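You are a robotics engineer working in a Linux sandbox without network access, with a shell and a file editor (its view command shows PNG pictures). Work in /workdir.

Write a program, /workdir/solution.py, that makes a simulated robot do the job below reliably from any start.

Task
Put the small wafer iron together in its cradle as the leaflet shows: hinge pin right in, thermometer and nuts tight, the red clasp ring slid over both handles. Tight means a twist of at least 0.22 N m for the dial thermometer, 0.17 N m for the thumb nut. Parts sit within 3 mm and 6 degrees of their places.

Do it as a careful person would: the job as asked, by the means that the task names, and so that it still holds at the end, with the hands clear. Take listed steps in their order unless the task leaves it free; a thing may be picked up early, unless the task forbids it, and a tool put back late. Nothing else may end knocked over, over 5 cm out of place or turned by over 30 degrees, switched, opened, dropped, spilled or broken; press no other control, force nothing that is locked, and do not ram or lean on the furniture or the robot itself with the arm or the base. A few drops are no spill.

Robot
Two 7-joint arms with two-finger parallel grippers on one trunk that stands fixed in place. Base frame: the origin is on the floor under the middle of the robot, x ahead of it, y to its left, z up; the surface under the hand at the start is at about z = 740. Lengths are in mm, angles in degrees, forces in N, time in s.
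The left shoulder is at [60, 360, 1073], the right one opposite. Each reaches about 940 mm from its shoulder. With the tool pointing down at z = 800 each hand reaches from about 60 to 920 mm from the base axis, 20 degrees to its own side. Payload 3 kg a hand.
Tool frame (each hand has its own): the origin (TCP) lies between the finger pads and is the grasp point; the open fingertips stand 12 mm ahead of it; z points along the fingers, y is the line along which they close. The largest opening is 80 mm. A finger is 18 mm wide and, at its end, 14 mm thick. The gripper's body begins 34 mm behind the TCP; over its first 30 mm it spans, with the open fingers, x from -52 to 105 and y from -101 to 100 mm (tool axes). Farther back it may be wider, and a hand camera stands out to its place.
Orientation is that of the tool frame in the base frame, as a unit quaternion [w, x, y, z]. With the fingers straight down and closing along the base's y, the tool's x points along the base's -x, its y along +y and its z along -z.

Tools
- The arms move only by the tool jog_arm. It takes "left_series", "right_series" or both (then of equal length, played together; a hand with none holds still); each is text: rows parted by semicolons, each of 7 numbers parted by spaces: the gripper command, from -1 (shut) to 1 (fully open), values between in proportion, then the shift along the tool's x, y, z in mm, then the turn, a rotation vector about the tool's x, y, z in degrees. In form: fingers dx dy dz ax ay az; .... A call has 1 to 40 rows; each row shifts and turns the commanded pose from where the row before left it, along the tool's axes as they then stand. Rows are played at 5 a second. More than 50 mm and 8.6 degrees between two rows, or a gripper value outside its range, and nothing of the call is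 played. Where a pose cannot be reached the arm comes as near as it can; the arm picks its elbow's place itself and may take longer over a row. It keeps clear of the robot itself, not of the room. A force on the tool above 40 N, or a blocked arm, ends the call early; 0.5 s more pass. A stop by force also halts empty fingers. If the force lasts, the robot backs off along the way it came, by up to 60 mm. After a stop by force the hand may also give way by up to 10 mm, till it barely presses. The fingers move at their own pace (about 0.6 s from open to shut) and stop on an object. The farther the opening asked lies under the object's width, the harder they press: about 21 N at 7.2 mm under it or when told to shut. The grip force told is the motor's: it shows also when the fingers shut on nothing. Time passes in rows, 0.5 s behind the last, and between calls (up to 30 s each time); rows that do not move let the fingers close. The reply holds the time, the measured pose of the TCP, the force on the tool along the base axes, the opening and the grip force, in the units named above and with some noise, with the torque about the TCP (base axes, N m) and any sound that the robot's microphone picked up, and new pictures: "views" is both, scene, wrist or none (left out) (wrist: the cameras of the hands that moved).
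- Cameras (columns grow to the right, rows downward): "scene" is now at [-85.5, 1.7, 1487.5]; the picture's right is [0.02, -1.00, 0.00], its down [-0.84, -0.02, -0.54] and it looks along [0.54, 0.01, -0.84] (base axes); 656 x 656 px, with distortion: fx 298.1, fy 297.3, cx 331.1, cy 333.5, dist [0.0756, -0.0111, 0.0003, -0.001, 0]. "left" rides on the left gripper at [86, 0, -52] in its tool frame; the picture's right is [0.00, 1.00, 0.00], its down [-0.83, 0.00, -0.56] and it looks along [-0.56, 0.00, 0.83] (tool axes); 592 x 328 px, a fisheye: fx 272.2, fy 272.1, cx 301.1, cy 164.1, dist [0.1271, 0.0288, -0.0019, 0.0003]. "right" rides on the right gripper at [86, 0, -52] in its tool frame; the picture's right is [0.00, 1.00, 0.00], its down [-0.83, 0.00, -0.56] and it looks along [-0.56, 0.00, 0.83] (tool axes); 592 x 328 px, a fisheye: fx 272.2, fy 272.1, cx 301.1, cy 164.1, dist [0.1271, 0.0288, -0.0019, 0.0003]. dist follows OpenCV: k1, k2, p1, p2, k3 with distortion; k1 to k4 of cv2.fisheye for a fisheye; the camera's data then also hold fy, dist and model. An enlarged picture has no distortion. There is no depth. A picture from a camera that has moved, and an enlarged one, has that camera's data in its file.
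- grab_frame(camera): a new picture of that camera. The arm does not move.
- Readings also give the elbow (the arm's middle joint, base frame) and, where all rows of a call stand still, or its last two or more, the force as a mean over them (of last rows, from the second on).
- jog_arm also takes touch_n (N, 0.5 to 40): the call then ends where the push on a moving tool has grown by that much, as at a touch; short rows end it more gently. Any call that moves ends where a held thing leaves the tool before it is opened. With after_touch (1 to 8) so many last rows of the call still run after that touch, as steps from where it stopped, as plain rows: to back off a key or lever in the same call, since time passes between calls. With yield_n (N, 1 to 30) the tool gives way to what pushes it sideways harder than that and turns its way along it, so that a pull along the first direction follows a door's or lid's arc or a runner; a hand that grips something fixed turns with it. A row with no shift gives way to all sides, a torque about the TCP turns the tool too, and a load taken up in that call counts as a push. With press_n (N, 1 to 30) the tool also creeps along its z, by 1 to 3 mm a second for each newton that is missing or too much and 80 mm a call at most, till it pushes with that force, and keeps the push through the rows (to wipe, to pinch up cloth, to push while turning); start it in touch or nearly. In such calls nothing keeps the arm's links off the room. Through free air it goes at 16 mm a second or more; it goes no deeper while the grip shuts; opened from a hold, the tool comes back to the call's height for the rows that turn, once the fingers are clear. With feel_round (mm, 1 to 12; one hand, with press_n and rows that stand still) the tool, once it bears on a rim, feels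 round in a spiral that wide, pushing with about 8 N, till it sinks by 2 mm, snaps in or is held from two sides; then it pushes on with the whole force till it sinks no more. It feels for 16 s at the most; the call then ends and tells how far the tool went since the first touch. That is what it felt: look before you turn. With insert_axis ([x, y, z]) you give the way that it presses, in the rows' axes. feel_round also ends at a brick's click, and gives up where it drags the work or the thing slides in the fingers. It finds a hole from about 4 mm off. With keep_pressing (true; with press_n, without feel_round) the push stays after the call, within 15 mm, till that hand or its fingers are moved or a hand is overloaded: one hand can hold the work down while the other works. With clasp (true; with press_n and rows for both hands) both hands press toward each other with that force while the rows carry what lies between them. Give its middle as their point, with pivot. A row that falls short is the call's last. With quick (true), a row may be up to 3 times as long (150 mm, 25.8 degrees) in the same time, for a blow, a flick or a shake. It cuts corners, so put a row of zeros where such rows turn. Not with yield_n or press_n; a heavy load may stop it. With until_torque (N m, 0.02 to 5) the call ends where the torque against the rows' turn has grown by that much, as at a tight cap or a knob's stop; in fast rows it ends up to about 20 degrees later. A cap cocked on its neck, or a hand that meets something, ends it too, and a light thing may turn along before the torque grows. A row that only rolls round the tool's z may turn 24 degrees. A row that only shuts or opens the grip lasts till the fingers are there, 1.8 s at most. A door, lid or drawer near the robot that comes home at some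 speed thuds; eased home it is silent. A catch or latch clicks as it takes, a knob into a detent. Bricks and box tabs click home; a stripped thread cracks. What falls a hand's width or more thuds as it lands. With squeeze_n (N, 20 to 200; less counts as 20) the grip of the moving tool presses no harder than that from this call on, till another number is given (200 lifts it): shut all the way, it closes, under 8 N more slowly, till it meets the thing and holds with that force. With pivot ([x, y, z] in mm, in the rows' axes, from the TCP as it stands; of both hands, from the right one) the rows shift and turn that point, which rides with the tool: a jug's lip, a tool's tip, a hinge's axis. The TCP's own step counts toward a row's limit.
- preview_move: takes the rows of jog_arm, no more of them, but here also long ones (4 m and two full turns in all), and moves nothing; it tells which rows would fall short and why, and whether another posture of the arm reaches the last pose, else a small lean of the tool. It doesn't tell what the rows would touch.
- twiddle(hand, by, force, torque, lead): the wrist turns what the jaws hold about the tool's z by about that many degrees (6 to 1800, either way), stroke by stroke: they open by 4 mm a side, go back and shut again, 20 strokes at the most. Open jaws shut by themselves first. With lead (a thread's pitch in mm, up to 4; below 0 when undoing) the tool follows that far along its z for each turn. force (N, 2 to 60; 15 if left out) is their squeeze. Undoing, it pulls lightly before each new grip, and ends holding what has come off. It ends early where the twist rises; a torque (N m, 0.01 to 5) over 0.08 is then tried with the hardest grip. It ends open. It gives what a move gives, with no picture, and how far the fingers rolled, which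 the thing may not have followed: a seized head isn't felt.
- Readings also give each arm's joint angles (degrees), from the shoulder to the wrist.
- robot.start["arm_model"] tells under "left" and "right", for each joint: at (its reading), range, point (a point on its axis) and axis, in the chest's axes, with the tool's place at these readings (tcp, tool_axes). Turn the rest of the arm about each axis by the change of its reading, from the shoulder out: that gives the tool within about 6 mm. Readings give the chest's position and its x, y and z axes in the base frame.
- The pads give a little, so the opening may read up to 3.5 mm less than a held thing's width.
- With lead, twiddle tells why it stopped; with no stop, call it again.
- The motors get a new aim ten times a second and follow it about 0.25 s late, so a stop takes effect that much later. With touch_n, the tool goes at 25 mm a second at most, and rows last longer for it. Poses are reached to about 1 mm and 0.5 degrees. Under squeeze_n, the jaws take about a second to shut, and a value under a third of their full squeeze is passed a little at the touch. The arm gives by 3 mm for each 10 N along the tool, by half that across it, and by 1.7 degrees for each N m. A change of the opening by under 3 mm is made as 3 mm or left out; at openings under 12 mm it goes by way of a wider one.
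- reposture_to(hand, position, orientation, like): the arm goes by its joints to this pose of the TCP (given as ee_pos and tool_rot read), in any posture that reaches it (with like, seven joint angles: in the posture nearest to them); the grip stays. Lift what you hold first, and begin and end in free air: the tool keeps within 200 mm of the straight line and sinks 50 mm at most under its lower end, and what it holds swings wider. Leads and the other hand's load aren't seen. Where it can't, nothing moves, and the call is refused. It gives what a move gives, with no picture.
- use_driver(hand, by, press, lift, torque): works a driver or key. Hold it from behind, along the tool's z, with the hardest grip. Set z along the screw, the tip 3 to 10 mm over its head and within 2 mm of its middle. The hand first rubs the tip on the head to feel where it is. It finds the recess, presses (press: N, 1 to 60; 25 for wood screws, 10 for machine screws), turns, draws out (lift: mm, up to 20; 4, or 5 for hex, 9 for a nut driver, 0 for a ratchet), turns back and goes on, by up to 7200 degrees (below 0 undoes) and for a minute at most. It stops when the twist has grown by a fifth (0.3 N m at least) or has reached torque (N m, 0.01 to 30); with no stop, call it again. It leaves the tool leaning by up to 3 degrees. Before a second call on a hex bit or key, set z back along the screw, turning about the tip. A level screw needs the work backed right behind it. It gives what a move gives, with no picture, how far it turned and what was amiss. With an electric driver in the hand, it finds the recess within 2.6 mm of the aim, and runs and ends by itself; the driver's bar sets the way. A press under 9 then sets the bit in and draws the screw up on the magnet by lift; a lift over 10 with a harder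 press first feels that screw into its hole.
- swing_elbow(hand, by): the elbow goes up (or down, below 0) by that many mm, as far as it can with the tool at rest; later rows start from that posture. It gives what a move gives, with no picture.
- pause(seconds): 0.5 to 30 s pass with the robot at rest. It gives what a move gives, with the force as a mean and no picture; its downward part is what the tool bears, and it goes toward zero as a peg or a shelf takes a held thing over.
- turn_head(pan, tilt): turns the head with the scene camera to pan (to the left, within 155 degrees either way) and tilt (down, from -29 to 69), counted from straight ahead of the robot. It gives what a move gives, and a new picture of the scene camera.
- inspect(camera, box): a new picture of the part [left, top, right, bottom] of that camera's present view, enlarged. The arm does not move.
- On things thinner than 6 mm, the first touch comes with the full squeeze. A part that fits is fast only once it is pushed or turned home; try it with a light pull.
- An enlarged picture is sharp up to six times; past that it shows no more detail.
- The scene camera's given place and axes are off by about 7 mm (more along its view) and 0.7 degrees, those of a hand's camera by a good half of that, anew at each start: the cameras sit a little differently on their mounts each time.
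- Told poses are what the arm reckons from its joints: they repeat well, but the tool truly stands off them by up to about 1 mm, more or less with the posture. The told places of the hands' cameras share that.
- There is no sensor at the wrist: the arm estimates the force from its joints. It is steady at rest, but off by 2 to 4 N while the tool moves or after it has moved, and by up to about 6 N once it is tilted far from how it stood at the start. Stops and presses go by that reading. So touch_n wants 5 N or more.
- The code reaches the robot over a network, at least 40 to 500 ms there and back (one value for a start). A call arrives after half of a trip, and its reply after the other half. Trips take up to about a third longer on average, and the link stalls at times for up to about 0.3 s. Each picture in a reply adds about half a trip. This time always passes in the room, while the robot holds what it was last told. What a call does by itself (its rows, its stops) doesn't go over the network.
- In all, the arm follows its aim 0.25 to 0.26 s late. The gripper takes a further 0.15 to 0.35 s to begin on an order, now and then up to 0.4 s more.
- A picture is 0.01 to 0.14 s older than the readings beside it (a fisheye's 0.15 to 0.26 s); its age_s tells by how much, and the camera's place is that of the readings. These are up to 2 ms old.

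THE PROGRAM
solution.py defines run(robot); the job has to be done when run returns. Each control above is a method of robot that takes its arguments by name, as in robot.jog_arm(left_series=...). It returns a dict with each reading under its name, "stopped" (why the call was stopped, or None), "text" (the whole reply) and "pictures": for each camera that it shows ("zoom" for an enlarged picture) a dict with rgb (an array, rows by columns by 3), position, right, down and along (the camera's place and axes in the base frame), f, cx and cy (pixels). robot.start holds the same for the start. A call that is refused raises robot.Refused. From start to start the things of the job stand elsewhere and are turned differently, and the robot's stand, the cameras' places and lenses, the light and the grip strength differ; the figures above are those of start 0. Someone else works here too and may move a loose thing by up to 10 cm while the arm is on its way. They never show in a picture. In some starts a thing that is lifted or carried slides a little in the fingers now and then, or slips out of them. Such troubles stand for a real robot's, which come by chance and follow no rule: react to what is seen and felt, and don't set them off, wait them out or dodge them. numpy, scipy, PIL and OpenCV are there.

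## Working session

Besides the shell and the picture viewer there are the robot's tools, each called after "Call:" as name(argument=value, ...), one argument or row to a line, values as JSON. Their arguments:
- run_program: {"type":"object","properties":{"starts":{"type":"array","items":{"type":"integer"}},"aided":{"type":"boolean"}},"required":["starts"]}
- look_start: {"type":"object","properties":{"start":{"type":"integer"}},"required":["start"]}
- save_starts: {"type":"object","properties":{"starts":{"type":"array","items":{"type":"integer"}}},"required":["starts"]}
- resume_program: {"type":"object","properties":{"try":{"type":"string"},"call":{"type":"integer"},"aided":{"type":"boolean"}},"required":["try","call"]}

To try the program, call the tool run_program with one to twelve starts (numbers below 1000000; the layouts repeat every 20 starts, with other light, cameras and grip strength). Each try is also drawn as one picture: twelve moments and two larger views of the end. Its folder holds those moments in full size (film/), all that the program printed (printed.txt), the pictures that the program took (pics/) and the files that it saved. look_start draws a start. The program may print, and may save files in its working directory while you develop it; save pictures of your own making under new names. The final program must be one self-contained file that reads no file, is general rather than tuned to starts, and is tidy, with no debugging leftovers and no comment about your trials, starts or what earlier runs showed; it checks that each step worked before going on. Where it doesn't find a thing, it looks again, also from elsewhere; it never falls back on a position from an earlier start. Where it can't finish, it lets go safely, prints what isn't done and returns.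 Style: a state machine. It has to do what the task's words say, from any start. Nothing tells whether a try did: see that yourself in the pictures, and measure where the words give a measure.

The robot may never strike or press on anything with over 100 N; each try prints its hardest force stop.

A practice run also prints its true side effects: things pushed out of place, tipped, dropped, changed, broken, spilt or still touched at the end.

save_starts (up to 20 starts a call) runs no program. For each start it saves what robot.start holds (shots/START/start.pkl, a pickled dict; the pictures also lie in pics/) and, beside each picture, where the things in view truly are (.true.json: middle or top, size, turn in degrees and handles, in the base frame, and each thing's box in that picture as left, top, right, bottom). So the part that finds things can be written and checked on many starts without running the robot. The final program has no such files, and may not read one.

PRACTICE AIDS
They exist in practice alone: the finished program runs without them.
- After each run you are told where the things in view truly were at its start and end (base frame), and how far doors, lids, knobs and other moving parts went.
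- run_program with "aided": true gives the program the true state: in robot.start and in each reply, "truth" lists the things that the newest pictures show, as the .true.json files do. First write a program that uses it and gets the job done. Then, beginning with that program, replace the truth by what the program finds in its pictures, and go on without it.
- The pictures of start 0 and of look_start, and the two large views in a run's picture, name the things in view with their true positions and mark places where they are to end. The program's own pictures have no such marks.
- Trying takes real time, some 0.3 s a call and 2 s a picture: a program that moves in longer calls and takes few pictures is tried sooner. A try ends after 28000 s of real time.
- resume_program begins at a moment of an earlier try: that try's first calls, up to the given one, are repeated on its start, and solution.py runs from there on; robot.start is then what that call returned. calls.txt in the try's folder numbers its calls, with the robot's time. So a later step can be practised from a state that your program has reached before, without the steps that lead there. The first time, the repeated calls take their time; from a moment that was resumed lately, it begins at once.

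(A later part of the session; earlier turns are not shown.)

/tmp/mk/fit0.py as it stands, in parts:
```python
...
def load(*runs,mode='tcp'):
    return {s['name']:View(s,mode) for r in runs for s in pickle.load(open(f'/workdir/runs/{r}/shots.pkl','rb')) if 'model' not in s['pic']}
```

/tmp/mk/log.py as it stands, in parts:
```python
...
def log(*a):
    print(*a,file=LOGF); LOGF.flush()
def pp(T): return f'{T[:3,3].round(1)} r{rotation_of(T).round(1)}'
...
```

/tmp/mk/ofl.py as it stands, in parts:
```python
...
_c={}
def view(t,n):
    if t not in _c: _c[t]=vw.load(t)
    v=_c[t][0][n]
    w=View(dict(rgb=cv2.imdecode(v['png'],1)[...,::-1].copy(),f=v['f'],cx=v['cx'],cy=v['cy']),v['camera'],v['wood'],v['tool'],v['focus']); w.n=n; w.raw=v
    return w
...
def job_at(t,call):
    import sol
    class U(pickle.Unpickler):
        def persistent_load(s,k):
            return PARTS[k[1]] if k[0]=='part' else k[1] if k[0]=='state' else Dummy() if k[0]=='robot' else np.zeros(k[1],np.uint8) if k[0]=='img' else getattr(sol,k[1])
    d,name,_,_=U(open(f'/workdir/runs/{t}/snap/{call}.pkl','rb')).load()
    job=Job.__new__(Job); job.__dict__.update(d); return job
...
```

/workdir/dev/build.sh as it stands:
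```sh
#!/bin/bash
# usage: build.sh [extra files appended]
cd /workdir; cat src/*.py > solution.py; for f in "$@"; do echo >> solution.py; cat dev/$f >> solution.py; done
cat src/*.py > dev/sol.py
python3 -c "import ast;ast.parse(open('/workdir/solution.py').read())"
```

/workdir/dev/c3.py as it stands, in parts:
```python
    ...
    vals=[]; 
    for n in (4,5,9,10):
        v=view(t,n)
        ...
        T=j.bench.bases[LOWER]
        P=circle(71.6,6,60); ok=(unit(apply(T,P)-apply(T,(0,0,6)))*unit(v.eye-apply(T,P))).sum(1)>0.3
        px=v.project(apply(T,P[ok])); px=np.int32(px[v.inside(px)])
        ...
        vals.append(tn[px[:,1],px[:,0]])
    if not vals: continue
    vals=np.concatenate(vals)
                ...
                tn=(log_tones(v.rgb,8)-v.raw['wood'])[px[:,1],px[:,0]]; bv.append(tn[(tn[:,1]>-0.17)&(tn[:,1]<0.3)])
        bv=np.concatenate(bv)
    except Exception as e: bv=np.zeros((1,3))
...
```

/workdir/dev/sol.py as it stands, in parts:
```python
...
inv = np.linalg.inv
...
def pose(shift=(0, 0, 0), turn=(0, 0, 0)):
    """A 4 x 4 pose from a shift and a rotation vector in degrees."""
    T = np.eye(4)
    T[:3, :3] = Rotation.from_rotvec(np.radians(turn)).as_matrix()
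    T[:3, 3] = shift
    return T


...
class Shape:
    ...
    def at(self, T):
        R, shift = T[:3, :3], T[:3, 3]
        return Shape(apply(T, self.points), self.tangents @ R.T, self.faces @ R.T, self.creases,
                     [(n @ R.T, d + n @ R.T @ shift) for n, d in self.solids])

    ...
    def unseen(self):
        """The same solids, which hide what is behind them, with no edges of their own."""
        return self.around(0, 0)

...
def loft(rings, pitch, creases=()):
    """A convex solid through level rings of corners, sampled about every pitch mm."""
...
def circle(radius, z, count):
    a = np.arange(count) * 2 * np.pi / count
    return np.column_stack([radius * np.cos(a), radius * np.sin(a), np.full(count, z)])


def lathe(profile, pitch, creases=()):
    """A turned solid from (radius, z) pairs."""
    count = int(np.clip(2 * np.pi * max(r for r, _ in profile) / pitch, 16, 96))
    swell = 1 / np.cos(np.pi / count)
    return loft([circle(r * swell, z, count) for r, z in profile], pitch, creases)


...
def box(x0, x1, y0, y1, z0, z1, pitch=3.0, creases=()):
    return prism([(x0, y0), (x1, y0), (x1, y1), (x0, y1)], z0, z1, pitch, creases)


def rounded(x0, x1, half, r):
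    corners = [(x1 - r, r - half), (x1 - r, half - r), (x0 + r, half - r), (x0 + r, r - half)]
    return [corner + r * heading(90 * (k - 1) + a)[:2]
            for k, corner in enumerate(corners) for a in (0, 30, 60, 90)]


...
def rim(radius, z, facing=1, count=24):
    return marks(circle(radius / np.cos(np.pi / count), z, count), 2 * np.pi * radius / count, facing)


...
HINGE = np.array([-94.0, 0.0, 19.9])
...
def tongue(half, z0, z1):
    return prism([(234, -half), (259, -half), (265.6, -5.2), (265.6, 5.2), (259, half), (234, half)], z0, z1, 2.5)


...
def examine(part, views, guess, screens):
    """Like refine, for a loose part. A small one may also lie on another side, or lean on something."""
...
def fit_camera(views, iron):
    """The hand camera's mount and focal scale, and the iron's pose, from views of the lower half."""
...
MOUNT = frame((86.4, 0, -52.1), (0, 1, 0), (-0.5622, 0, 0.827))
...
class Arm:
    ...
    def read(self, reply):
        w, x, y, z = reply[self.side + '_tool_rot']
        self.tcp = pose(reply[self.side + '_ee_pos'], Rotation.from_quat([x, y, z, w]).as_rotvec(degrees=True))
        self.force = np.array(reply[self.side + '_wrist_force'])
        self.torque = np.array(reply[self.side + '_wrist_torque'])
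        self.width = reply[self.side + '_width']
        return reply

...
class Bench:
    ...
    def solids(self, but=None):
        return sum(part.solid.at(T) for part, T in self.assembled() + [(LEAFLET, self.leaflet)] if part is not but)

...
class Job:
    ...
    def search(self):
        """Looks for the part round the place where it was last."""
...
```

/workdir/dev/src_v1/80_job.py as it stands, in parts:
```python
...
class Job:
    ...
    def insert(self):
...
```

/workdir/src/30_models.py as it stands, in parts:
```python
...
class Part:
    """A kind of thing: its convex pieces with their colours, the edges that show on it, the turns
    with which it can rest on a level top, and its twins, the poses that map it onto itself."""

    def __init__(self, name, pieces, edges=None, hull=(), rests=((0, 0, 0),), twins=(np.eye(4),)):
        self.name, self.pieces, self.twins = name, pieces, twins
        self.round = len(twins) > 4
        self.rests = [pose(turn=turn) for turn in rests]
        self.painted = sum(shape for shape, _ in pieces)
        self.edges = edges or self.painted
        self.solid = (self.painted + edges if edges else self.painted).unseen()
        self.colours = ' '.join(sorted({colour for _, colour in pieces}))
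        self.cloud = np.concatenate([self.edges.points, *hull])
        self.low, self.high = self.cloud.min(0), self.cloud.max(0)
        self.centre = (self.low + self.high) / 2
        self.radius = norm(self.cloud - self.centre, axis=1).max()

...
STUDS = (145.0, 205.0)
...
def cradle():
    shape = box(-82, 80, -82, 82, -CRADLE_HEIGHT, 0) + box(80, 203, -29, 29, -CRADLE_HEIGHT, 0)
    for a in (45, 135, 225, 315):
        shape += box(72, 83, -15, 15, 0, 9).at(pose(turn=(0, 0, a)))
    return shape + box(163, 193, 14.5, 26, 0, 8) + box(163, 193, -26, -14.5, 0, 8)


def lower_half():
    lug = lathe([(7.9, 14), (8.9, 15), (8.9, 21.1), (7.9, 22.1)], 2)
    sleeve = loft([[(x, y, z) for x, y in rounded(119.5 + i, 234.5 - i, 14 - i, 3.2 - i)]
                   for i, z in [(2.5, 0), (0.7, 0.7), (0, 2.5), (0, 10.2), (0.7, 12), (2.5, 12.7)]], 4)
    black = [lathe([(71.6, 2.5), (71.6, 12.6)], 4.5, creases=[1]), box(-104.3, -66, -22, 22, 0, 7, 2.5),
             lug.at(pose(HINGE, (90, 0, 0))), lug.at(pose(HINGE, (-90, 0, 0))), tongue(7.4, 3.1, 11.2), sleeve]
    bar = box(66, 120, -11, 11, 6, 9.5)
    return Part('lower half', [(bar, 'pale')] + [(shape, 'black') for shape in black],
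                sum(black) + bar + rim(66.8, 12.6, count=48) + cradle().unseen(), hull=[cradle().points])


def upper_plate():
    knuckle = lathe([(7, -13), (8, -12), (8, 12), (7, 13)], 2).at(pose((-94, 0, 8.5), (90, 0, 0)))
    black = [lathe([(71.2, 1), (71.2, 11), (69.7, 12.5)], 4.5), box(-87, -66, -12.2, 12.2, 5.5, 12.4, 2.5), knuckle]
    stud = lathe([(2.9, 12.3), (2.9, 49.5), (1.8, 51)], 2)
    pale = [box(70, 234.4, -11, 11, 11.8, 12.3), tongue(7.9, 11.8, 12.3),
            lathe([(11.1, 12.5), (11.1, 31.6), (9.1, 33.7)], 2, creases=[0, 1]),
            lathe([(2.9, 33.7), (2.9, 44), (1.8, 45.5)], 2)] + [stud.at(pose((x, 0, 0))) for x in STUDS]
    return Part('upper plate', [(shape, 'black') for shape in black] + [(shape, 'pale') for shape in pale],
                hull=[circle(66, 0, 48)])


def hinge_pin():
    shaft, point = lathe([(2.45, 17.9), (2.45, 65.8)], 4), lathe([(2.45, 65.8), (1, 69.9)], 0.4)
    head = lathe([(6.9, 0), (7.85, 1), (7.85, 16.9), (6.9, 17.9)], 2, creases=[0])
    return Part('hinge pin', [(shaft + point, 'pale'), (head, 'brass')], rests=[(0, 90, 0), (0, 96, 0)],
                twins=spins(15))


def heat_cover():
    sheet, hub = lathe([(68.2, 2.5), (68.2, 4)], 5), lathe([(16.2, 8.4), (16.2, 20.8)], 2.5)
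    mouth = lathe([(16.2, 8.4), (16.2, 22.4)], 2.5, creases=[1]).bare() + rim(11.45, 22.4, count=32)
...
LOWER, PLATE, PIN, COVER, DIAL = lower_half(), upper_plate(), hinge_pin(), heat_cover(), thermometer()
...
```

```bash
cd /workdir; sed -i 's/    if not vals: continue/    if not vals or not len(np.concatenate(vals)): continue/; s/for n in (4,5,9,10):/for n in (4,5,9,10,3,8):/; s/sum(1)>0.3/sum(1)>0.2/' dev/c3.py; sed -i 's/        bv=np.concatenate(bv)/        bv=np.concatenate(bv); assert len(bv)/' dev/c3.py; python3 dev/c3.py
```

```text
029_start40 wall light [-1.9  -1.19 -0.34] warm [-0.16  0.11  0.17] | board light [-1.13 -0.9  -0.77 -0.67]
029_start41 wall light [-1.43 -0.87 -0.52] warm [-0.01  0.12  0.27] | board light [-1.12 -0.95 -0.8  -0.67]
029_start42 wall light [-1.64 -0.71 -0.34] warm [-0.4   0.1   0.17] | board light [-1.38 -1.08 -0.93 -0.79]
029_start43 wall light [-1.57 -1.33 -0.41] warm [0.1  0.19 0.32] | board light [-1.25 -1.03 -0.9  -0.78]
029_start44 wall light [-1.32 -0.87 -0.44] warm [0.04 0.13 0.29] | board light [-1.23 -0.99 -0.8  -0.7 ]
029_start45 wall light [-1.66 -1.55 -1.22] warm [-0.43 -0.16  0.06] | board light [-1.23 -0.99 -0.82 -0.66]
029_start48 wall light [-1.81 -1.59 -1.25] warm [-0.4  -0.26  0.21] | board light [-1.19 -0.93 -0.81 -0.68]
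029_start49 wall light [-1.79 -0.71 -0.37] warm [0.02 0.12 0.26] | board light [-1.28 -1.05 -0.85 -0.7 ]
029_start50 wall light [-1.94 -1.21 -0.77] warm [-0.01  0.19  0.28] | board light [-1.1  -0.93 -0.8  -0.66]
029_start51 wall light [-1.96 -1.23 -0.74] warm [-0.38  0.09  0.19] | board light [-1.2  -0.91 -0.76 -0.63]
030_start52 wall light [-1.74 -1.3  -0.41] warm [-0.12  0.09  0.24] | board light [-1.06 -0.85 -0.71 -0.57]
030_start53 wall light [-1.86 -1.25 -0.89] warm [-0.09  0.06  0.19] | board light [-1.13 -0.86 -0.73 -0.61]
030_start54 wall light [-1.82 -1.4  -0.34] warm [-0.11  0.13  0.28] | board light [-0.95 -0.76 -0.62 -0.5 ]
030_start55 wall light [-1.72 -1.26 -0.8 ] warm [-0.39  0.09  0.29] | board light [-1.14 -0.89 -0.71 -0.6 ]
030_start56 wall light [-1.54 -1.07 -0.58] warm [0.06 0.15 0.24] | board light [-1.14 -0.96 -0.83 -0.71]
030_start57 wall light [-1.62 -1.46 -0.57] warm [-0.2   0.09  0.27] | board light [-1.18 -0.97 -0.8  -0.66]
030_start58 wall light [-1.82 -1.34 -0.33] warm [-0.32  0.03  0.13] | board light [-1.17 -0.87 -0.7  -0.57]
030_start59 wall light [-1.81 -0.83 -0.28] warm [-0.35  0.09  0.13] | board light [-1.13 -0.92 -0.77 -0.65]
030_start66 wall light [-1.19 -0.15  0.02] warm [-0.05  0.11  0.18] | board light [0. 0. 0. 0.]
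030_start67 wall light [-1.66 -0.96 -0.45] warm [0.03 0.15 0.25] | board light [-1.34 -0.99 -0.79 -0.64]
030_start70 wall light [-1.43 -0.97 -0.46] warm [0.04 0.13 0.22] | board light [-1.17 -0.95 -0.8  -0.67]
030_start71 wall light [-1.64 -1.59 -0.76] warm [-0.41 -0.34  0.16] | board light [-1.28 -0.97 -0.76 -0.64]
```

```bash
cd /workdir; grep -h "best upper plate" runs/029*/log.txt runs/030*/log.txt | cut -c1-110 | head -60 | awk '{print $0}' | sed 's/ *best upper plate//' | tr -s ' ' | cut -c1-90 | paste - - | column -t -s$'\t' | head -40
cat > dev/c4.py <<'EOF'
import sys; sys.path.insert(0,'/workdir/dev')
from ofl import *
import ofl,glob,os,sol,copy
def top(z):
    sleeve = loft([[(x, y, zz) for x, y in rounded(119.5 + i, 234.5 - i, 14 - i, 3.2 - i)] for i, zz in [(0, z), (0, 10.2), (0.7, 12), (2.5, 12.7)]], 4)
    lug = lathe([(7.9, 14), (8.9, 15), (8.9, 21.1), (7.9, 22.1)], 2)
    black = [lathe([(71.6, z), (71.6, 12.6)], 4.5), box(-104.3, -66, -22, 22, 5, 7, 2.5),lug.at(pose(HINGE, (90, 0, 0))), lug.at(pose(HINGE, (-90, 0, 0))), tongue(7.4, z, 11.2), sleeve]
    P=copy.copy(L0); P.painted=sum(black)+box(66, 120, -11, 11, 6, 9.5); return P
L0=sol.LOWER; variants=[L0,top(7),top(10)]
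for t in sorted(os.path.basename(p) for p in glob.glob('runs/0[23][90]_start*')):
    try: view(t,12); j=job_at(t,5)
    except Exception as e: continue
    if ofl._c[t][0][3]['tool'] is None: continue
    out=t
    for P in variants:
        sol.LOWER=P; iron=j.bench.bases[L0] if L0 in j.bench.bases else list(j.bench.bases.values())[0]
        for vs in (range(3,8),range(8,13)):
            m,f,iron,q=sol.fit_camera([view(t,n) for n in vs],iron)
            out+=f' {q:.2f} {(inv(MOUNT)@m)[:3,3].round(1)}'
        out+=' |'
    print(out); del ofl._c[t]
EOF
python3 dev/c4.py
```

```text
029_start40 0.79 [-3.6  0.3 -6.9] 0.75 [ 1.8  2.5 -0. ] | 0.79 [-3.6  0.3 -6.9] 0.77 [1.6 2.5 0.2] | 0.79 [-3.6  0.3 -6.9] 0.77 [1.6 2.5 0.2] |
029_start41 0.77 [ 2.1 -1.6  0.9] 0.69 [ 1.8 -2.3 -3.5] | 0.77 [ 2.2 -1.6  0.9] 0.72 [ 1.8 -2.3 -3.3] | 0.78 [ 2.2 -1.6  0.9] 0.72 [ 1.8 -2.3 -3.3] |
029_start42 0.75 [ 4.4 -2.2  0.9] 0.76 [-0.6 -3.9  4.7] | 0.75 [ 4.4 -2.2  0.9] 0.78 [-0.8 -4.   4.9] | 0.75 [ 4.4 -2.2  0.9] 0.78 [-0.7 -4.   4.9] |
029_start43 0.77 [-1.6 -3.   0.1] 0.72 [ 0.4 -0.7  0.4] | 0.77 [-1.6 -3.   0.2] 0.74 [ 0.1 -0.7  0.6] | 0.77 [-1.6 -3.   0.2] 0.74 [ 0.1 -0.7  0.6] |
029_start44 0.77 [ 1.4 -1.2 -1.6] 0.77 [ 2.7 -2.6  3.1] | 0.78 [ 1.4 -1.2 -1.5] 0.78 [ 2.6 -2.7  3.6] | 0.78 [ 1.4 -1.2 -1.5] 0.78 [ 2.6 -2.7  3.6] |
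029_start45 0.75 [-1.   1.8 -0.1] 0.72 [-2.1 -0.9  2.8] | 0.76 [-1.   1.9  0.1] 0.75 [-2.3 -0.9  3.1] | 0.76 [-1.   1.8  0.1] 0.75 [-2.3 -0.9  3.1] |
029_start48 0.75 [2.1 0.  6.1] 0.73 [-2.4  0.2  4.8] | 0.75 [2.1 0.1 6.1] 0.73 [-2.4  0.2  4.8] | 0.75 [2.1 0.  6.1] 0.73 [-2.4  0.2  4.8] |
029_start49 0.76 [-1.4 -3.2  8. ] 0.77 [ 5.4 -5.2  0.2] | 0.76 [-1.3 -3.2  8. ] 0.79 [ 5.2 -5.2  0.6] | 0.76 [-1.3 -3.2  8. ] 0.79 [ 5.2 -5.2  0.6] |
029_start50 0.78 [ 2.  -0.4 -2.1] 0.75 [ 1.4 -0.1 -1.3] | 0.78 [ 2.1 -0.4 -2. ] 0.77 [ 1.2 -0.  -0.9] | 0.78 [ 2.1 -0.4 -2. ] 0.77 [ 1.2 -0.  -1. ] |
029_start51 0.79 [ 0.   1.4 -6.1] 0.76 [ 2.9  2.4 -4.7] | 0.79 [ 0.1  1.3 -6. ] 0.76 [ 3.   2.4 -4.5] | 0.79 [ 0.1  1.3 -6. ] 0.76 [ 3.   2.5 -4.5] |
030_start52 0.78 [-5.3 -0.6  2.6] 0.75 [ 0.6 -0.1  5.8] | 0.78 [-5.3 -0.6  2.5] 0.75 [ 0.6 -0.1  5.8] | 0.78 [-5.3 -0.6  2.5] 0.75 [ 0.6 -0.1  5.7] |
030_start53 0.76 [-5.2 -1.6  6.2] 0.78 [0.2 0.9 7.1] | 0.76 [-5.3 -1.8  6.5] 0.81 [0.  1.  7.6] | 0.76 [-5.3 -1.9  6.7] 0.81 [0.  1.  7.6] |
030_start54 0.78 [-3.4 -1.1  1.8] 0.75 [3.3 0.8 5. ] | 0.78 [-3.4 -1.1  1.8] 0.75 [3.3 0.9 5.1] | 0.78 [-3.4 -1.2  1.8] 0.75 [3.3 0.9 5.1] |
030_start55 0.80 [-4.6  0.5  3.3] 0.74 [ 1.1 -3.3  2.7] | 0.80 [-4.6  0.5  3.3] 0.76 [ 0.9 -3.3  2.9] | 0.80 [-4.6  0.5  3.3] 0.76 [ 0.9 -3.3  2.9] |
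030_start56 0.77 [-0.3 -1.1  1. ] 0.72 [ 2.2 -2.6 -3.9] | 0.76 [-0.3 -1.1  1. ] 0.75 [ 2.1 -2.2 -3.3] | 0.77 [-0.3 -1.1  1. ] 0.75 [ 2.1 -2.2 -3.3] |
030_start57 0.78 [ 1.8  1.5 -2.8] 0.76 [ 3.1 -1.8 -5. ] | 0.78 [ 1.8  1.5 -2.8] 0.79 [ 2.9 -1.8 -4.9] | 0.78 [ 1.8  1.5 -2.8] 0.79 [ 2.9 -1.8 -4.9] |
030_start58 0.77 [-4.1 -3.4  0.4] 0.70 [ 0.3  1.6 -0.9] | 0.78 [-4.  -3.5  0.5] 0.73 [ 0.   1.5 -0.3] | 0.78 [-4.  -3.5  0.5] 0.73 [ 0.   1.5 -0.3] |
030_start59 0.77 [ 1.   2.3 13.9] 0.76 [-3.  -3.3 -2.7] | 0.77 [ 1.   2.3 14.1] 0.76 [-2.9 -3.3 -2.7] | 0.77 [ 1.   2.3 14.1] 0.76 [-2.9 -3.3 -2.7] |
030_start66 0.78 [ 0.1 -0.8  5.5] 0.46 [-0.5 -6.3 -9.1] | 0.78 [ 0.1 -0.8  5.5] 0.81 [-2.6 -1.1 -0. ] | 0.78 [ 0.1 -0.8  5.5] 0.81 [-2.6 -1.1 -0. ] |
030_start67 0.76 [-4.6 -0.1  5. ] 0.68 [-0.7 -3.5 -0.3] | 0.77 [-4.3 -0.3  5.2] 0.76 [-1.1 -2.3  0.8] | 0.77 [-4.3 -0.3  5.2] 0.76 [-1.1 -2.3  0.8] |
030_start70 0.77 [-3.   0.5  4.6] 0.74 [ 2.3 -1.9  0.7] | 0.77 [-2.9  0.5  4.6] 0.77 [ 2.1 -2.   0.8] | 0.77 [-3.   0.5  4.6] 0.77 [ 2.1 -2.   0.8] |
030_start71 0.77 [2.2 2.2 1.8] 0.76 [-0.7 -0.8  2.8] | 0.77 [2.2 2.2 1.9] 0.76 [-0.7 -0.8  2.8] | 0.77 [2.2 2.2 2. ] 0.76 [-0.7 -0.8  2.8] |bash: column: command not found
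```

```bash
cd /workdir; python3 - <<'EOF'
import re
p='src/30_models.py'; s=open(p).read()
old=s[s.index("def lower_half():"):s.index("def hinge_pin():")]
new='''def lower_half():
    def black(floor):
        lug = lathe([(7.9, 14), (8.9, 15), (8.9, 21.1), (7.9, 22.1)], 2)
        sleeve = loft([[(x, y, z) for x, y in rounded(119.5 + i, 234.5 - i, 14 - i, 3.2 - i)]
                       for i, z in [(2.5, 0), (0.7, 0.7), (0, max(floor, 2.5)), (0, 10.2), (0.7, 12), (2.5, 12.7)]
                       if z >= floor], 4)
        return [lathe([(71.6, max(floor, 2.5)), (71.6, 12.6)], 4.5, creases=[1]), sleeve,
                box(-104.3, -66, -22, 22, floor / 2, 7, 2.5), tongue(7.4, max(floor, 3.1), 11.2),
                lug.at(pose(HINGE, (90, 0, 0))), lug.at(pose(HINGE, (-90, 0, 0)))]

    bar = box(66, 120, -11, 11, 6, 9.5)
    return Part('lower half', [(bar, 'pale')] + [(shape, 'black') for shape in black(0)],
                sum(black(0)) + bar + rim(66.8, 12.6, count=48) + cradle().unseen(), sum(black(8)) + bar,
                hull=[cradle().points])


def upper_plate():
    def black(floor):
        knuckle = lathe([(7, -13), (8, -12), (8, 12), (7, 13)], 2).at(pose((-94, 0, 8.5), (90, 0, 0)))
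        return [lathe([(71.2, floor), (71.2, 11), (69.7, 12.5)], 4.5), knuckle,
                box(-87, -66, -12.2, 12.2, max(floor, 5.5), 12.4, 2.5)]

    stud = lathe([(2.9, 12.3), (2.9, 49.5), (1.8, 51)], 2)
    pale = [box(70, 234.4, -11, 11, 11.8, 12.3), tongue(7.9, 11.8, 12.3),
            lathe([(11.1, 12.5), (11.1, 31.6), (9.1, 33.7)], 2, creases=[0, 1]),
            lathe([(2.9, 33.7), (2.9, 44), (1.8, 45.5)], 2)] + [stud.at(pose((x, 0, 0))) for x in STUDS]
    return Part('upper plate', [(shape, 'black') for shape in black(1)] + [(shape, 'pale') for shape in pale],
                painted=sum(black(8) + pale), hull=[circle(66, 0, 48)])


'''
s=s.replace(old,new)
old=s[s.index('    """A kind of thing: its convex'):s.index("        self.colours = ")]
new='''    """A kind of thing: its convex pieces with their colours, the edges that show on it, the turns with which
    it can rest on a level top, and its twins, the poses that map it onto itself. Upright black walls mirror
    the wood, so the shape that shows as painted may be less than the pieces."""

    def __init__(self, name, pieces, edges=None, painted=None, hull=(), rests=((0, 0, 0),), twins=(np.eye(4),)):
        self.name, self.pieces, self.twins = name, pieces, twins
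        self.round = len(twins) > 4
        self.rests = [pose(turn=turn) for turn in rests]
        whole = sum(shape for shape, _ in pieces)
        self.edges, self.painted = edges or whole, painted or whole
        self.solid = (whole + edges if edges else whole).unseen()
'''
s=s.replace(old,new)
open(p,'w').write(s)
EOF
dev/build.sh log.py
cat > dev/c5.py <<'EOF'
import sys; sys.path.insert(0,'/workdir/dev')
from ofl import *
import ofl,glob,os,sol,copy,re
old=copy.copy(PLATE); old.painted=sum(s for s,_ in PLATE.pieces)
for t in sorted(os.path.basename(p) for p in glob.glob('runs/0[23][90]_start*')):
    L=open(f'runs/{t}/log.txt').read()
    m=re.search(r'== measure upper plate \(call (\d+)\).*?best upper plate \[(\d+), (\d+)\]',L,re.S)
    if not m: continue
    try: j=job_at(t,int(m[1]))
    except Exception as e: print(t,e); continue
    vs=[view(t,int(n)) for n in m.groups()[1:]]
    out=t
    for P in (old,PLATE):
        T,q=examine(P,vs,j.thing.pose,j.bench.solids()); out+=f' {q:.2f} {pp(T)} |'
    print(out); del ofl._c[t]
EOF
python3 dev/c5.py
```

```text
Traceback (most recent call last):
  File "/workdir/dev/c5.py", line 14, in <module>
    T,q=examine(P,vs,j.thing.pose,j.bench.solids()); out+=f' {q:.2f} {pp(T)} |'
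                     ^^^^^^^^^^^^
AttributeError: 'NoneType' object has no attribute 'pose'
```

```bash
cd /workdir; sed -i 's/j.thing.pose/j.bench.loose(PLATE)[0].pose/' dev/c5.py; python3 dev/c5.py
```

```text
029_start40 0.83 [397.9 181.8 739.7] r[ 0.1  0.2 86.2] | 0.83 [397.9 181.8 739.7] r[ 0.1  0.2 86.2] |
029_start41 0.72 [417.8  95.4 739.7] r[ 0.1  0.  98. ] | 0.72 [417.8  95.4 739.7] r[ 0.   0.1 98. ] |
029_start42 0.77 [407.4 176.1 740. ] r[ -0.2   0.1 -93.6] | 0.77 [407.4 176.1 740. ] r[ -0.2   0.1 -93.6] |
029_start43 0.77 [413.5 249.2 740.2] r[ -0.1   0.1 -88.5] | 0.77 [413.5 249.2 740.2] r[ -0.1   0.1 -88.5] |
029_start44 0.79 [328.2 346.7 740.3] r[ -0.1   0.1 -80.6] | 0.78 [328.2 346.7 740.3] r[ -0.1   0.1 -80.6] |
029_start45 0.79 [500.  216.5 739.7] r[  0.4  -0.1 101.1] | 0.79 [500.  216.5 739.7] r[  0.4  -0.1 101.1] |
029_start48 0.80 [345.7 312.2 740. ] r[ -0.2   0.2 -87.4] | 0.80 [345.7 312.2 740. ] r[ -0.2   0.2 -87.4] |
029_start49 0.81 [465.2 406.1 740.2] r[ -0.2   0.  -94.7] | 0.81 [465.2 406.1 740.2] r[ -0.2   0.  -94.7] |
029_start50 0.82 [518.8 242.8 739.9] r[  0.1   0.  -90.2] | 0.82 [518.8 242.8 739.9] r[  0.1   0.  -90.2] |
029_start51 0.83 [ 538.  -104.6  739.3] r[ 0.1 -0.1 99.7] | 0.83 [ 538.  -104.6  739.3] r[ 0.1 -0.1 99.7] |
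030_start52 0.78 [350.8 107.2 740. ] r[  -0.4   -0.3 -101.9] | 0.78 [350.8 107.2 740. ] r[  -0.4   -0.3 -101.9] |
030_start53 0.84 [530.5 267.9 739.4] r[  0.2   0.1 -90. ] | 0.84 [530.5 267.9 739.4] r[  0.2   0.1 -90. ] |
030_start54 0.84 [416.9  34.6 739.7] r[ 0.  -0.  93.2] | 0.84 [416.9  34.6 739.7] r[ 0.  -0.  93.2] |
030_start55 0.81 [438.4 269.8 740. ] r[  -0.1   -0.  -105.5] | 0.81 [438.4 269.8 740. ] r[  -0.1    0.  -105.5] |
030_start56 0.78 [468.1 145.3 739.7] r[ 0.1  0.  79.6] | 0.78 [468.1 145.3 739.7] r[ 0.1  0.  79.6] |
030_start57 0.82 [412.3 255.3 739.7] r[ -0.2   0.  -88.3] | 0.82 [412.3 255.3 739.7] r[ -0.2   0.  -88.3] |
030_start58 0.74 [470.1 275.1 739.7] r[ -0.3  -0.3 -90. ] | 0.75 [470.1 275.1 739.7] r[ -0.3  -0.3 -90. ] |
030_start59 0.82 [376.5  95.2 739.7] r[ -0.1  -0.1 -88.6] | 0.82 [376.5  95.2 739.7] r[ -0.1  -0.1 -88.6] |
030_start67 0.82 [556.4 182.4 739.4] r[  0.3  -0.2 100.6] | 0.82 [556.4 182.4 739.4] r[  0.3  -0.2 100.6] |
030_start70 0.80 [519.6 242.7 739.5] r[ -0.   -0.1 -90.2] | 0.80 [519.6 242.7 739.5] r[ -0.   -0.1 -90.2] |
030_start71 0.80 [ 538.1 -105.3  739.8] r[ 0.1  0.  99.6] | 0.80 [ 538.1 -105.3  739.8] r[ 0.1  0.  99.6] |
```

```bash
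cd /workdir; python3 - <<'EOF'
p='src/30_models.py'; s=open(p).read()
old=s[s.index("def upper_plate():"):s.index("def hinge_pin():")]
new='''def upper_plate():
    knuckle = lathe([(7, -13), (8, -12), (8, 12), (7, 13)], 2).at(pose((-94, 0, 8.5), (90, 0, 0)))
    black = [lathe([(71.2, 1), (71.2, 11), (69.7, 12.5)], 4.5), box(-87, -66, -12.2, 12.2, 5.5, 12.4, 2.5), knuckle]
    stud = lathe([(2.9, 12.3), (2.9, 49.5), (1.8, 51)], 2)
    pale = [box(70, 234.4, -11, 11, 11.8, 12.3), tongue(7.9, 11.8, 12.3),
            lathe([(11.1, 12.5), (11.1, 31.6), (9.1, 33.7)], 2, creases=[0, 1]),
            lathe([(2.9, 33.7), (2.9, 44), (1.8, 45.5)], 2)] + [stud.at(pose((x, 0, 0))) for x in STUDS]
    return Part('upper plate', [(shape, 'black') for shape in black] + [(shape, 'pale') for shape in pale],
                hull=[circle(66, 0, 48)])


'''
open(p,'w').write(s.replace(old,new))
EOF
dev/build.sh log.py; grep -n "trouble" runs/030_start71/log.txt | head; awk '/== choose hinge pin|== choose heat cover/{c++} c>=3' runs/030_start71/log.txt | head -60 | cut -c1-420; sed -n '1,3p' runs/030_start71/calls.txt | cut -c1-300
```

```text
157:!! trouble the heat cover has been moved
215:!! trouble the right arm did not get through: out of reach
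219:!! trouble the right arm did not get through: out of reach
244:!! trouble the right arm did not get through: out of reach
248:!! trouble the right arm did not get through: out of reach
== choose heat cover (call 153)
    plan thermometer 0.0s right 0.7 open 57 take [ 765. -409.  764.] yaw 45 sw [ 0. -0.] put [743. -25. 834.] yaw 75 sw [ 0. -0.]
  #154 t=333 l n25 [ 296.6  698.2 1050.7] err [-3.4 -1.8  0.7] [0.1 0.1 0.3] F [-1.2  0.8 -0.6] T [-0.07 -0.08  0.09] w 38.0 0.1 
== measure thermometer (call 154)
  #155 t=337 r n17 [ 721.6 -407.7  924.5] err [ 0.49 -0.34 -0.57] [-0.1  0.1 -0.2] F [-2.1 -0.3  1.8] T [ 0.14 -0.25  0.02] w 21.7 0.2 
    stock 52 0.5s parts board(562,-383 0.40) clasp ring(458,-428 0.48) handle grip(694,-385 0.76) thermometer(766,-409 0.59) thumb nut(606,-421 0.59) thumb nut(557,-494 0.38) spacer(619,72 0.49) spacer(579,13 0.44)
  #157 t=340 r n8 [ 765.3 -408.7  849.6] err [-0.31  0.33 -0.63] [-0.  -0.1  0. ] F [-1.5 -0.6 -0.7] T [ 0.17 -0.29 -0.01] w 21.7 0.0 
  #159 t=343 r n13 [ 765.  -410.   851.2] err [-0.6  -0.53  0.97] [-0.1 -0.  -0. ] F [-0.3 -0.9  0.2] T [ 0.2  -0.05  0.07] w 21.7 0.0 
    plan thermometer 0.0s right 0.7 open 57 take [ 765. -409.  766.] yaw 45 sw [ 0. -0.] put [743. -25. 834.] yaw 75 sw [ 0. -0.]
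    best thermometer [53, 54] [ 764.7 -408.9  753.9] z [-0. -0.  1.] 0.87 of [0.87] 
== grasp thermometer (call 160)
  #161 t=345 r n5 [ 765.3 -408.4  810.2] err [ 0.63  0.47 -0.32] [0.1 0.1 0. ] F [-0.6 -0.8  0.7] T [0.12 0.   0.08] w 57.4 0.0 
    fit thermometer [55] [-0.15 -0.54 -0.1  -0.    0.   -0.  ] 0.86
  #163 t=346 r n3 [ 764.3 -409.9  797. ] err [-0.22 -0.49 -0.42] [-0.1  0.2 -0.1] F [-1.2 -0.9  0.2] T [ 0.14 -0.12  0.08] w 57.4 0.1 
  #164 t=350 r n13 {'touch_n': 8} [ 764.5 -409.8  765.8] err [-0.02 -0.39  0.38] [-0.1  0.2 -0.1] F [-0.2 -0.4  0.4] T [ 0.11 -0.07  0.11] w 57.4 0.0 
  #165 t=351 r n1 [ 764.4 -409.9  766.5] err [-0.12 -0.49  1.08] [-0.1  0.2 -0.1] F [-0.7 -1.1 -0.2] T [ 0.24 -0.05  0.07] w 42.6 37.3 
  #166 t=353 r n7 [ 764.8 -409.4  791.9] err [0.28 0.01 1.48] [-0.1  0.2 -0.1] F [-1.3 -0.9 -2.5] T [ 0.16 -0.14 -0.15] w 42.6 36.8 
== carry thermometer (call 166)
  #167 t=358 r n24 [749.7 -57.4 889.1] err [  1.4  -52.24  34.16] [-0.2  0.1 -3.7] F [-1.4  0.1 -0.6] T [ 0.22 -0.22  0.01] w 42.2 36.8 right hand out of reach, approached as far as the arm can: row 19 (row 19: joint 1 at its end (1 is at the shoulder); short by 5.0 mm and 0.0 degrees)
!! trouble the right arm did not get through: out of reach
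== recover thermometer (call 167)
== carry thermometer (call 169)
  #170 t=361 r n6 [750.  -57.  888.7] err [  1.7  -51.84  33.76] [-0.2  0.1 -3.7] F [-0.7 -0.6  0.4] T [ 0.29 -0.1   0.1 ] w 42.2 36.7 right hand out of reach, approached as far as the arm can: row 2 (row 2: joint 1 at its end (1 is at the shoulder); short by 19.0 mm and 1.0 degrees)
!! trouble the right arm did not get through: out of reach
== recover thermometer (call 170)
== set_down thermometer (call 172)
  #173 t=368 r n20 [ 763.3 -408.5  789.5] err [-1.22  0.91 -0.92] [ 0.  -0.1  0. ] F [-1.4 -0.6 -1.1] T [ 0.23 -0.22  0.07] w 42.2 36.7 
  #174 t=373 r n19 {'touch_n': 6} [ 764.5 -410.1  766.4] err [-0.02 -0.69  3.98] [ 0.  -0.1  0. ] F [-0.1 -0.2 -0.3] T [0.09 0.   0.1 ] w 42.2 36.0 stopped in row 19 (right hand): the force on the tool changed by as much as was asked; the commanded pose now lies on the row's line, as far along as the tool got
  #175 t=374 r n1 [ 764.5 -410.1  766.4] err [ 0.16 -0.83  0.03] [ 0.  -0.1  0. ] F [-0.1 -0.3 -0.3] T [0.09 0.   0.1 ] w 49.4 0.0 
  #176 t=376 r n6 [ 764.5 -410.2  810.9] err [ 0.16 -0.93 -0.47] [ 0.  -0.1  0. ] F [-1.2 -0.7 -1. ] T [ 0.09 -0.13 -0.12] w 49.4 0.1 
== choose thermometer (call 176)
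    plan thermometer 0.0s right 0.7 open 57 take [ 765. -410.  765.] yaw 45 sw [ 0. -0.] put [743. -25. 834.] yaw 75 sw [ 0. -0.]
== measure thermometer (call 176)
  #177 t=379 r n10 [ 721.2 -408.5  927.7] err [-0.06 -0.26  0.91] [-0.  -0.3  0.1] F [-0.2 -0.7 -1.1] T [ 0.13 -0.15 -0.01] w 49.4 0.1 
    stock 56 0.5s parts board(562,-383 0.34) clasp ring(458,-428 0.48) spacer(619,72 0.49) spacer(579,13 0.44) handle grip(693,-385 0.74) thermometer(765,-410 0.59) thumb nut(606,-421 0.46) thumb nut(557,-494 0.38)
  #179 t=382 r n8 [ 765.3 -409.7  849.9] err [ 0.32 -0.1  -0.33] [ 0.2 -0.1 -0.4] F [-0.6 -0.5 -1.2] T [ 0.17 -0.04  0.1 ] w 49.4 0.0 
  #181 t=385 r n13 [ 765.4 -409.4  850.4] err [0.43 0.65 0.17] [ 0.3 -0.2 -0.2] F [-1.  -1.  -0.5] T [ 0.28 -0.12  0.05] w 49.4 0.0 
    plan thermometer 0.0s right 0.7 open 57 take [ 765. -410.  765.] yaw 45 sw [ 0. -0.] put [743. -25. 834.] yaw 75 sw [ 0. -0.]
    best thermometer [57, 58] [ 765.  -409.7  753.5] z [-0.01  0.    1.  ] 0.88 of [0.88] 
== grasp thermometer (call 182)
  #183 t=387 r n5 [ 764.8 -409.7  809.8] err [-0.24 -0.01 -0.27] [ 0.2 -0.3 -0.2] F [-1.1 -0.9  0.3] T [ 0.23 -0.11  0.09] w 57.4 0.1 
    fit thermometer [59] [-0.03 -0.42  0.   -0.   -0.    0.  ] 0.85
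  #185 t=389 r n3 [ 764.8 -409.6  797.2] err [-0.21  0.51  0.13] [ 0.4 -0.3 -0.2] F [-0.9 -0.5  0.2] T [ 0.02 -0.17  0.08] w 57.4 0.0 
  #186 t=392 r n13 {'touch_n': 8} [ 765.1 -409.7  764.5] err [ 0.09  0.41 -0.57] [ 0.3 -0.2 -0.2] F [-0.4  0.6  0.7] T [-0.02 -0.15  0.1 ] w 57.4 0.0 
  #187 t=394 r n1 [ 765.1 -409.9  764.5] err [ 0.09  0.21 -0.57] [ 0.5 -0.3 -0.2] F [-0.4  0.4  0.9] T [-0.02 -0.14  0.11] w 42.2 37.1 
  #188 t=396 r n7 [ 765.1 -410.2  789.4] err [ 0.09 -0.09 -0.67] [ 0.3 -0.2 -0.2] F [-1.2  0.4 -1.5] T [ 0.03 -0.17  0.05] w 42.2 36.8 
== carry thermometer (call 188)
  #189 t=400 r n25 [751.7 -59.  891.7] err [  3.06 -55.08  38.41] [ 0.3 -0.  -4.7] F [-1.3 -0.3  0. ] T [ 0.14 -0.1  -0.04] w 42.2 36.3 right hand out of reach, approached as far as the arm can: row 20 (row 20: joint 1 at its end (1 is at the shoulder); short by 8.0 mm and 1.0 degrees)
!! trouble the right arm did not get through: out of reach
== recover thermometer (call 189)
== carry thermometer (call 191)
  #192 t=403 r n6 [751.6 -58.6 889.9] err [  2.96 -54.68  36.61] [ 0.2 -0.  -4. ] F [-0.3 -0.7 -0.7] T [ 0.18 -0.05  0.06] w 42.2 37.1 right hand out of reach, approached as far as the arm can: row 2 (row 2: joint 1 at its end (1 is at the shoulder); short by 20.0 mm and 1.0 degrees)
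!! trouble the right arm did not get through: out of reach
== recover thermometer (call 192)
== set_down thermometer (call 194)
  #195 t=410 r n20 [ 764.4 -409.3  790. ] err [-0.61  0.81 -0.07] [ 0.2 -0.2  0. ] F [-1.7 -0.7 -1. ] T [ 0.15 -0.13  0.2 ] w 42.2 37.2 
  #196 t=415 r n19 {'touch_n': 6} [ 766.6 -409.7  764.5] err [1.59 0.41 2.43] [ 0.3 -0.1  0. ] F [-1.  -0.4 -0.2] T [ 0.15 -0.28  0.12] w 42.2 37.1 stopped in row 19 (right hand): the force on the tool changed by as much as was asked; the commanded pose now lies on the row's line, as far along as the tool got
  #197 t=416 r n1 [ 765.4 -410.9  764.5] err [ 0.44 -0.86  0.03] [ 0.2 -0.2  0. ] F [ 0.  -1.7  0.1] T [ 0.25 -0.1   0.09] w 49.4 0.0 
  #198 t=418 r n6 [ 765.3 -411.2  809. ] err [ 0.34 -1.16 -0.47] [ 0.2 -0.2  0. ] F [-0.7 -0.4 -1.7] T [ 0.18 -0.15 -0.08] w 49.4 0.1 
1 4.4 s jog_arm
2 7.5 s jog_arm
3 8.7 s turn_head
```

```bash
cd /workdir; python3 - <<'EOF'
import pickle,numpy as np
s=pickle.load(open('shots/0/start.pkl','rb'))
print(s.keys())
import pprint; pprint.pprint(s['arm_model'],width=200,compact=True)
EOF
grep -h -o -E "(fell short|falls short|short)[^|]*" runs/029*/log.txt runs/030*/log.txt | grep -v "mm short" | sed 's/[-0-9.]\+/N/g' | sort | uniq -c | sort -rn | head -20
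```

```text
dict_keys(['stopped', 'text', 'clock', 'left_ee_pos', 'left_tool_rot', 'left_wrist_force', 'left_wrist_torque', 'left_width', 'left_finger_force', 'left_joint angles', 'left_elbow', 'right_ee_pos', 'right_tool_rot', 'right_wrist_force', 'right_wrist_torque', 'right_width', 'right_finger_force', 'right_joint angles', 'right_elbow', 'chest position', 'chest axes', 'head pan, tilt', 'pictures', 'arm_model'])
{'left': {'at': [4.71, -2.7, 7.05, 119.85, 0.26, 62.88, 11.63],
          'axis': [[0.0, 0.0, -1.0], [0.0821, 0.9966, 0.0], [0.047, -0.0039, -0.9989], [0.2036, 0.979, 0.0058], [-0.8716, 0.1786, 0.4566], [0.2016, 0.9795, 0.0018], [0.0004, -0.0019, 1.0]],
          'point': [[60.0, 360.0, 0.0], [60.0, 360.0, 0.0], [45.1, 361.2, 315.6], [125.8, 344.4, 319.5], [497.3, 267.8, 217.6], [497.3, 267.8, 217.6], [583.4, 250.2, 110.5]],
          'range': [[-164.0, 164.0], [-99.0, 99.0], [-164.0, 164.0], [6.0, 174.0], [-164.0, 164.0], [-33.0, 179.0], [-209.0, 119.0]],
          'slides': [False, False, False, False, False, False, False],
          'tcp': [583.4, 250.4, 10.5],
          'tool_axes': [[-1.0, 0.0, 0.0004], [0.0001, 1.0, 0.0019], [-0.0004, 0.0019, -1.0]]},
 'right': {'at': [4.8, 4.94, 4.82, 118.64, -0.48, 56.51, 9.76],
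           'axis': [[0.0, 0.0, 1.0], [-0.0836, 0.9965, 0.0], [0.0859, 0.0072, 0.9963], [-0.1667, 0.986, 0.0072], [0.8209, 0.1428, -0.5529], [-0.1712, 0.9852, 0.0003], [-0.0013, 0.0001, -1.0]],
           'point': [[60.0, -360.0, 0.0], [60.0, -360.0, 0.0], [87.1, -357.7, 314.8], [168.2, -344.0, 307.7], [528.5, -282.0, 164.2], [528.5, -282.0, 164.2], [615.0, -266.9, 57.1]],
           'range': [[-164.0, 164.0], [-99.0, 99.0], [-164.0, 164.0], [6.0, 174.0], [-164.0, 164.0], [-33.0, 179.0], [-209.0, 119.0]],
           'slides': [False, False, False, False, False, False, False],
           'tcp': [614.9, -266.9, -42.9],
           'tool_axes': [[-1.0, -0.0017, 0.0013], [-0.0017, 1.0, 0.0001], [-0.0013, 0.0001, -1.0]]}}
     10 short by N mm and N degrees)
      2 short
```

```bash
cd /workdir; grep -H "out of reach, app" runs/02[4-9]*/log.txt runs/030*/log.txt | sed -E 's/F \[[^]]*\] T \[[^]]*\]//; s/hand out of reach, approached as far as the arm can//' | tr -s ' ' | cut -c1-250; ls runs/030_start71; ls runs/030_start71/pics | head; cat runs/030_start71/pics/$(ls runs/030_start71/pics | grep json | tail -1) | head -40
```

```text
runs/026_start22/log.txt: #196 t=579 l n13 [ 325.1 -382.9 830.5] err [ 1.73 2.39 -2.74] [ 0.1 2.1 -10.6] w 23.0 0.1 left : row 10 (row 10: the arm would meet the other arm; short by 1.0 mm and 4.0 degrees)
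runs/026_start22/log.txt: #214 t=630 l n13 [ 324.6 -382.4 830.7] err [ 1.34 2.68 -2.54] [ 0.2 2.1 -9.7] w 23.0 0.1 left : row 10 (row 10: the arm would meet the other arm; short by 1.0 mm and 3.0 degrees)
runs/026_start22/log.txt: #232 t=682 l n13 [ 324.2 -383.5 832. ] err [ 0.86 1.74 -1.24] [ 0.1 1.2 -6.6] w 23.0 0.1 left : row 11 (row 11: the arm would meet the other arm; short by 3.0 mm and 7.0 degrees)
runs/029_start50/log.txt: #285 t=1094 r n31 [ 375.8 -302.8 999.4] err [ 9.59 -0.58 209.79] [ 3.2 9.3 -28.2] w 38.0 0.0 right : row 21 (row 21: joint 4 at its end (1 is at the shoulder); short by 2.0 mm and 7.0 degrees)
runs/029_start50/log.txt: #298 t=1124 r n31 [ 375.2 -301.5 999.8] err [ 9.05 0.83 210.19] [ 2.7 8.9 -27.9] w 38.0 0.0 right : row 21 (row 21: joint 4 at its end (1 is at the shoulder); short by 2.0 mm and 7.0 degrees)
runs/029_start50/log.txt: #311 t=1155 r n31 [ 375. -303.2 1000. ] err [ 8.78 -0.91 210.39] [ 3.1 8.9 -28.6] w 38.0 0.0 right : row 21 (row 21: joint 4 at its end (1 is at the shoulder); short by 2.0 mm and 7.0 degrees)
runs/029_start50/log.txt: #324 t=1185 r n31 [ 375.4 -302.2 999.7] err [ 9.14 0.06 210.09] [ 3. 9.1 -27.9] w 38.0 0.0 right : row 21 (row 21: joint 4 at its end (1 is at the shoulder); short by 2.0 mm and 7.0 degrees)
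runs/029_start50/log.txt: #337 t=1215 r n31 [ 374.5 -302. 1000. ] err [ 8.27 0.33 210.39] [ 2.8 8.6 -28.1] w 38.0 0.0 right : row 21 (row 21: joint 4 at its end (1 is at the shoulder); short by 2.0 mm and 7.0 degrees)
runs/029_start50/log.txt: #350 t=1245 r n32 [ 376.1 -302.8 1000.2] err [ 9.81 -0.56 210.59] [ 2.8 8.9 -27.2] w 38.0 0.1 right : row 22 (row 22: joint 4 at its end (1 is at the shoulder); short by 2.0 mm and 7.0 degrees)
runs/030_start71/log.txt: #167 t=358 r n24 [749.7 -57.4 889.1] err [ 1.4 -52.24 34.16] [-0.2 0.1 -3.7] w 42.2 36.8 right : row 19 (row 19: joint 1 at its end (1 is at the shoulder); short by 5.0 mm and 0.0 degrees)
runs/030_start71/log.txt: #170 t=361 r n6 [750. -57. 888.7] err [ 1.7 -51.84 33.76] [-0.2 0.1 -3.7] w 42.2 36.7 right : row 2 (row 2: joint 1 at its end (1 is at the shoulder); short by 19.0 mm and 1.0 degrees)
runs/030_start71/log.txt: #189 t=400 r n25 [751.7 -59. 891.7] err [ 3.06 -55.08 38.41] [ 0.3 -0. -4.7] w 42.2 36.3 right : row 20 (row 20: joint 1 at its end (1 is at the shoulder); short by 8.0 mm and 1.0 degrees)
runs/030_start71/log.txt: #192 t=403 r n6 [751.6 -58.6 889.9] err [ 2.96 -54.68 36.61] [ 0.2 -0. -4. ] w 42.2 37.1 right : row 2 (row 2: joint 1 at its end (1 is at the shoulder); short by 20.0 mm and 1.0 degrees)
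calls.txt
film
film.png
fits.pkl
log.txt
pics
printed.txt
snap
solution.py
views.pkl
000_left.json
000_left.png
000_right.json
000_right.png
000_scene.json
000_scene.png
004_scene.json
004_scene.png
005_zoom.json
005_zoom.png
{"position": [701.9, -469.6, 861.2], "right": [-0.7041, 0.7101, 0.0003], "down": [0.5843, 0.5792, 0.5684], "along": [0.4034, 0.4003, -0.8227], "f": 829.7, "cx": 291.2, "cy": 227.8, "age_s": 0.249}
```

```bash
cd /workdir; for t in 58 59; do grep -B7 -A4 "out of reach" runs/030_start$t/log.txt | cut -c1-330; echo ------; done; grep -h -o "| [a-zA-Z].*\|w [0-9.]* [0-9.]* [a-zA-Z].*" runs/030*/log.txt | sed 's/[-0-9.]\+/N/g' | cut -c1-150 | sort | uniq -c | sort -rn | head -20
```

```text
== check spacer (call 207)
    track upper plate [67] [ 0.64  0.47 -0.17] [ 0.03 -0.01  0.98] 0.77 0.5s
    fit upper plate [67] [-0.03  0.04 -0.01  0.   -0.    0.  ] 0.77
    best spacer [67] [647.1 -78.7 794.3] z [-0.    0.01  1.  ] 0.76 of [0.76 0.76 0.76] [1.7 0.6]
== choose spacer (call 208)
    plan handle grip 0.0s right 0.9 open 44 take [ 642. -310.  755.] yaw -22 sw [-0.  0.] put [646. -49. 812.] yaw 91 sw [0. 0.]
  #209 t=554 l n25 [ 306.4  704.7 1046.9] err [ 6.4  4.7 -3.1] [-0.3  0.1 -0.5] F [-0.6 -0.1  0.3] T [ 0.25 -0.2  -0.04] w 22.8 0.2 
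!! trouble the left arm did not get through: out of reach
== recover handle grip (call 209)
== survey handle grip (call 211)
  #212 t=558 l n4 [ 300.5  699.7 1050.2] err [ 0.5 -0.3  0.2] [0.2 0.1 0.1] F [ 2.6 -1.   1.7] T [ 0.27  0.37 -0.04] w 22.8 0.1 
    stock 68 0.4s parts board(462,-184 0.50) thumb nut(487,-186 0.78) thumb nut(506,-222 0.73)
------
    fit upper plate [97] [ 0.   -0.04 -0.01  0.    0.   -0.  ] 0.87
    best clasp ring [97] [ 591.1 -266.2  777.7] z [-0.01 -1.   -0.02] 0.87 of [0.87 0.86 0.86] [1.8 0.2]
== choose clasp ring (call 309)
== review hinge pin (call 309)
  #310 t=1070 r n17 [ 299.  -699.4 1049.5] err [-1.   0.6 -0.5] [ 0.1 -0.2  0.1] F [ 1.9  1.8 -0.7] T [-0.11  0.06  0.06] w 29.2 0.1 
== check hinge pin (call 310)
  #311 t=1076 l n22 [593.6  29.2 913. ] err [-7.22 -3.35  0.87] [-0.  -0.3 -0.7] F [ 2.1 -2.5  1.1] T [0.2  0.3  0.09] w 21.8 0.0 
!! trouble the left arm did not get through: out of reach
== recover hinge pin (call 311)
== search hinge pin (call 313)
  #314 t=1081 l n12 [548.4  80.1 912.5] err [ 0.16 -0.19 -0.57] [ 0.2 -0.3 -0. ] F [ 1.7 -0.5 -0.1] T [0.05 0.14 0.07] w 21.8 0.1 
    stock 98 0.2s parts board(412,-343 0.46) hinge pin(600,56 0.35)
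------
    107 w N N stopped in row N (right hand): the force on the tool changed by as much as was asked; the commanded pose now lies on the row's line, as far alon
     51 | fingers rolled: N | strokes: N
     47 w N N stopped in row N (left hand): the force on the tool changed by as much as was asked; the commanded pose now lies on the row's line, as far along
     30 | fingers rolled: N | strokes: N | stopped: the twist at the wrist rose to the torque asked for
      4 w N N right hand out of reach, approached as far as the arm can: row N (row N: joint N at its end (N is at the shoulder); short by N mm and N degrees)
      3 w N N stopped in row N (right hand): the held thing left the tool; the commanded pose is now the measured one
      2 w N N the right tool went since the first touch: [N, N, N] | stopped in row N (right hand): it sank and bears again, or is held from two sides; the co
      1 w N N the right tool went since the first touch: [N, N, N]
      1 w N N stopped in row N (left hand): the held thing left the tool; the commanded pose is now the measured one
```

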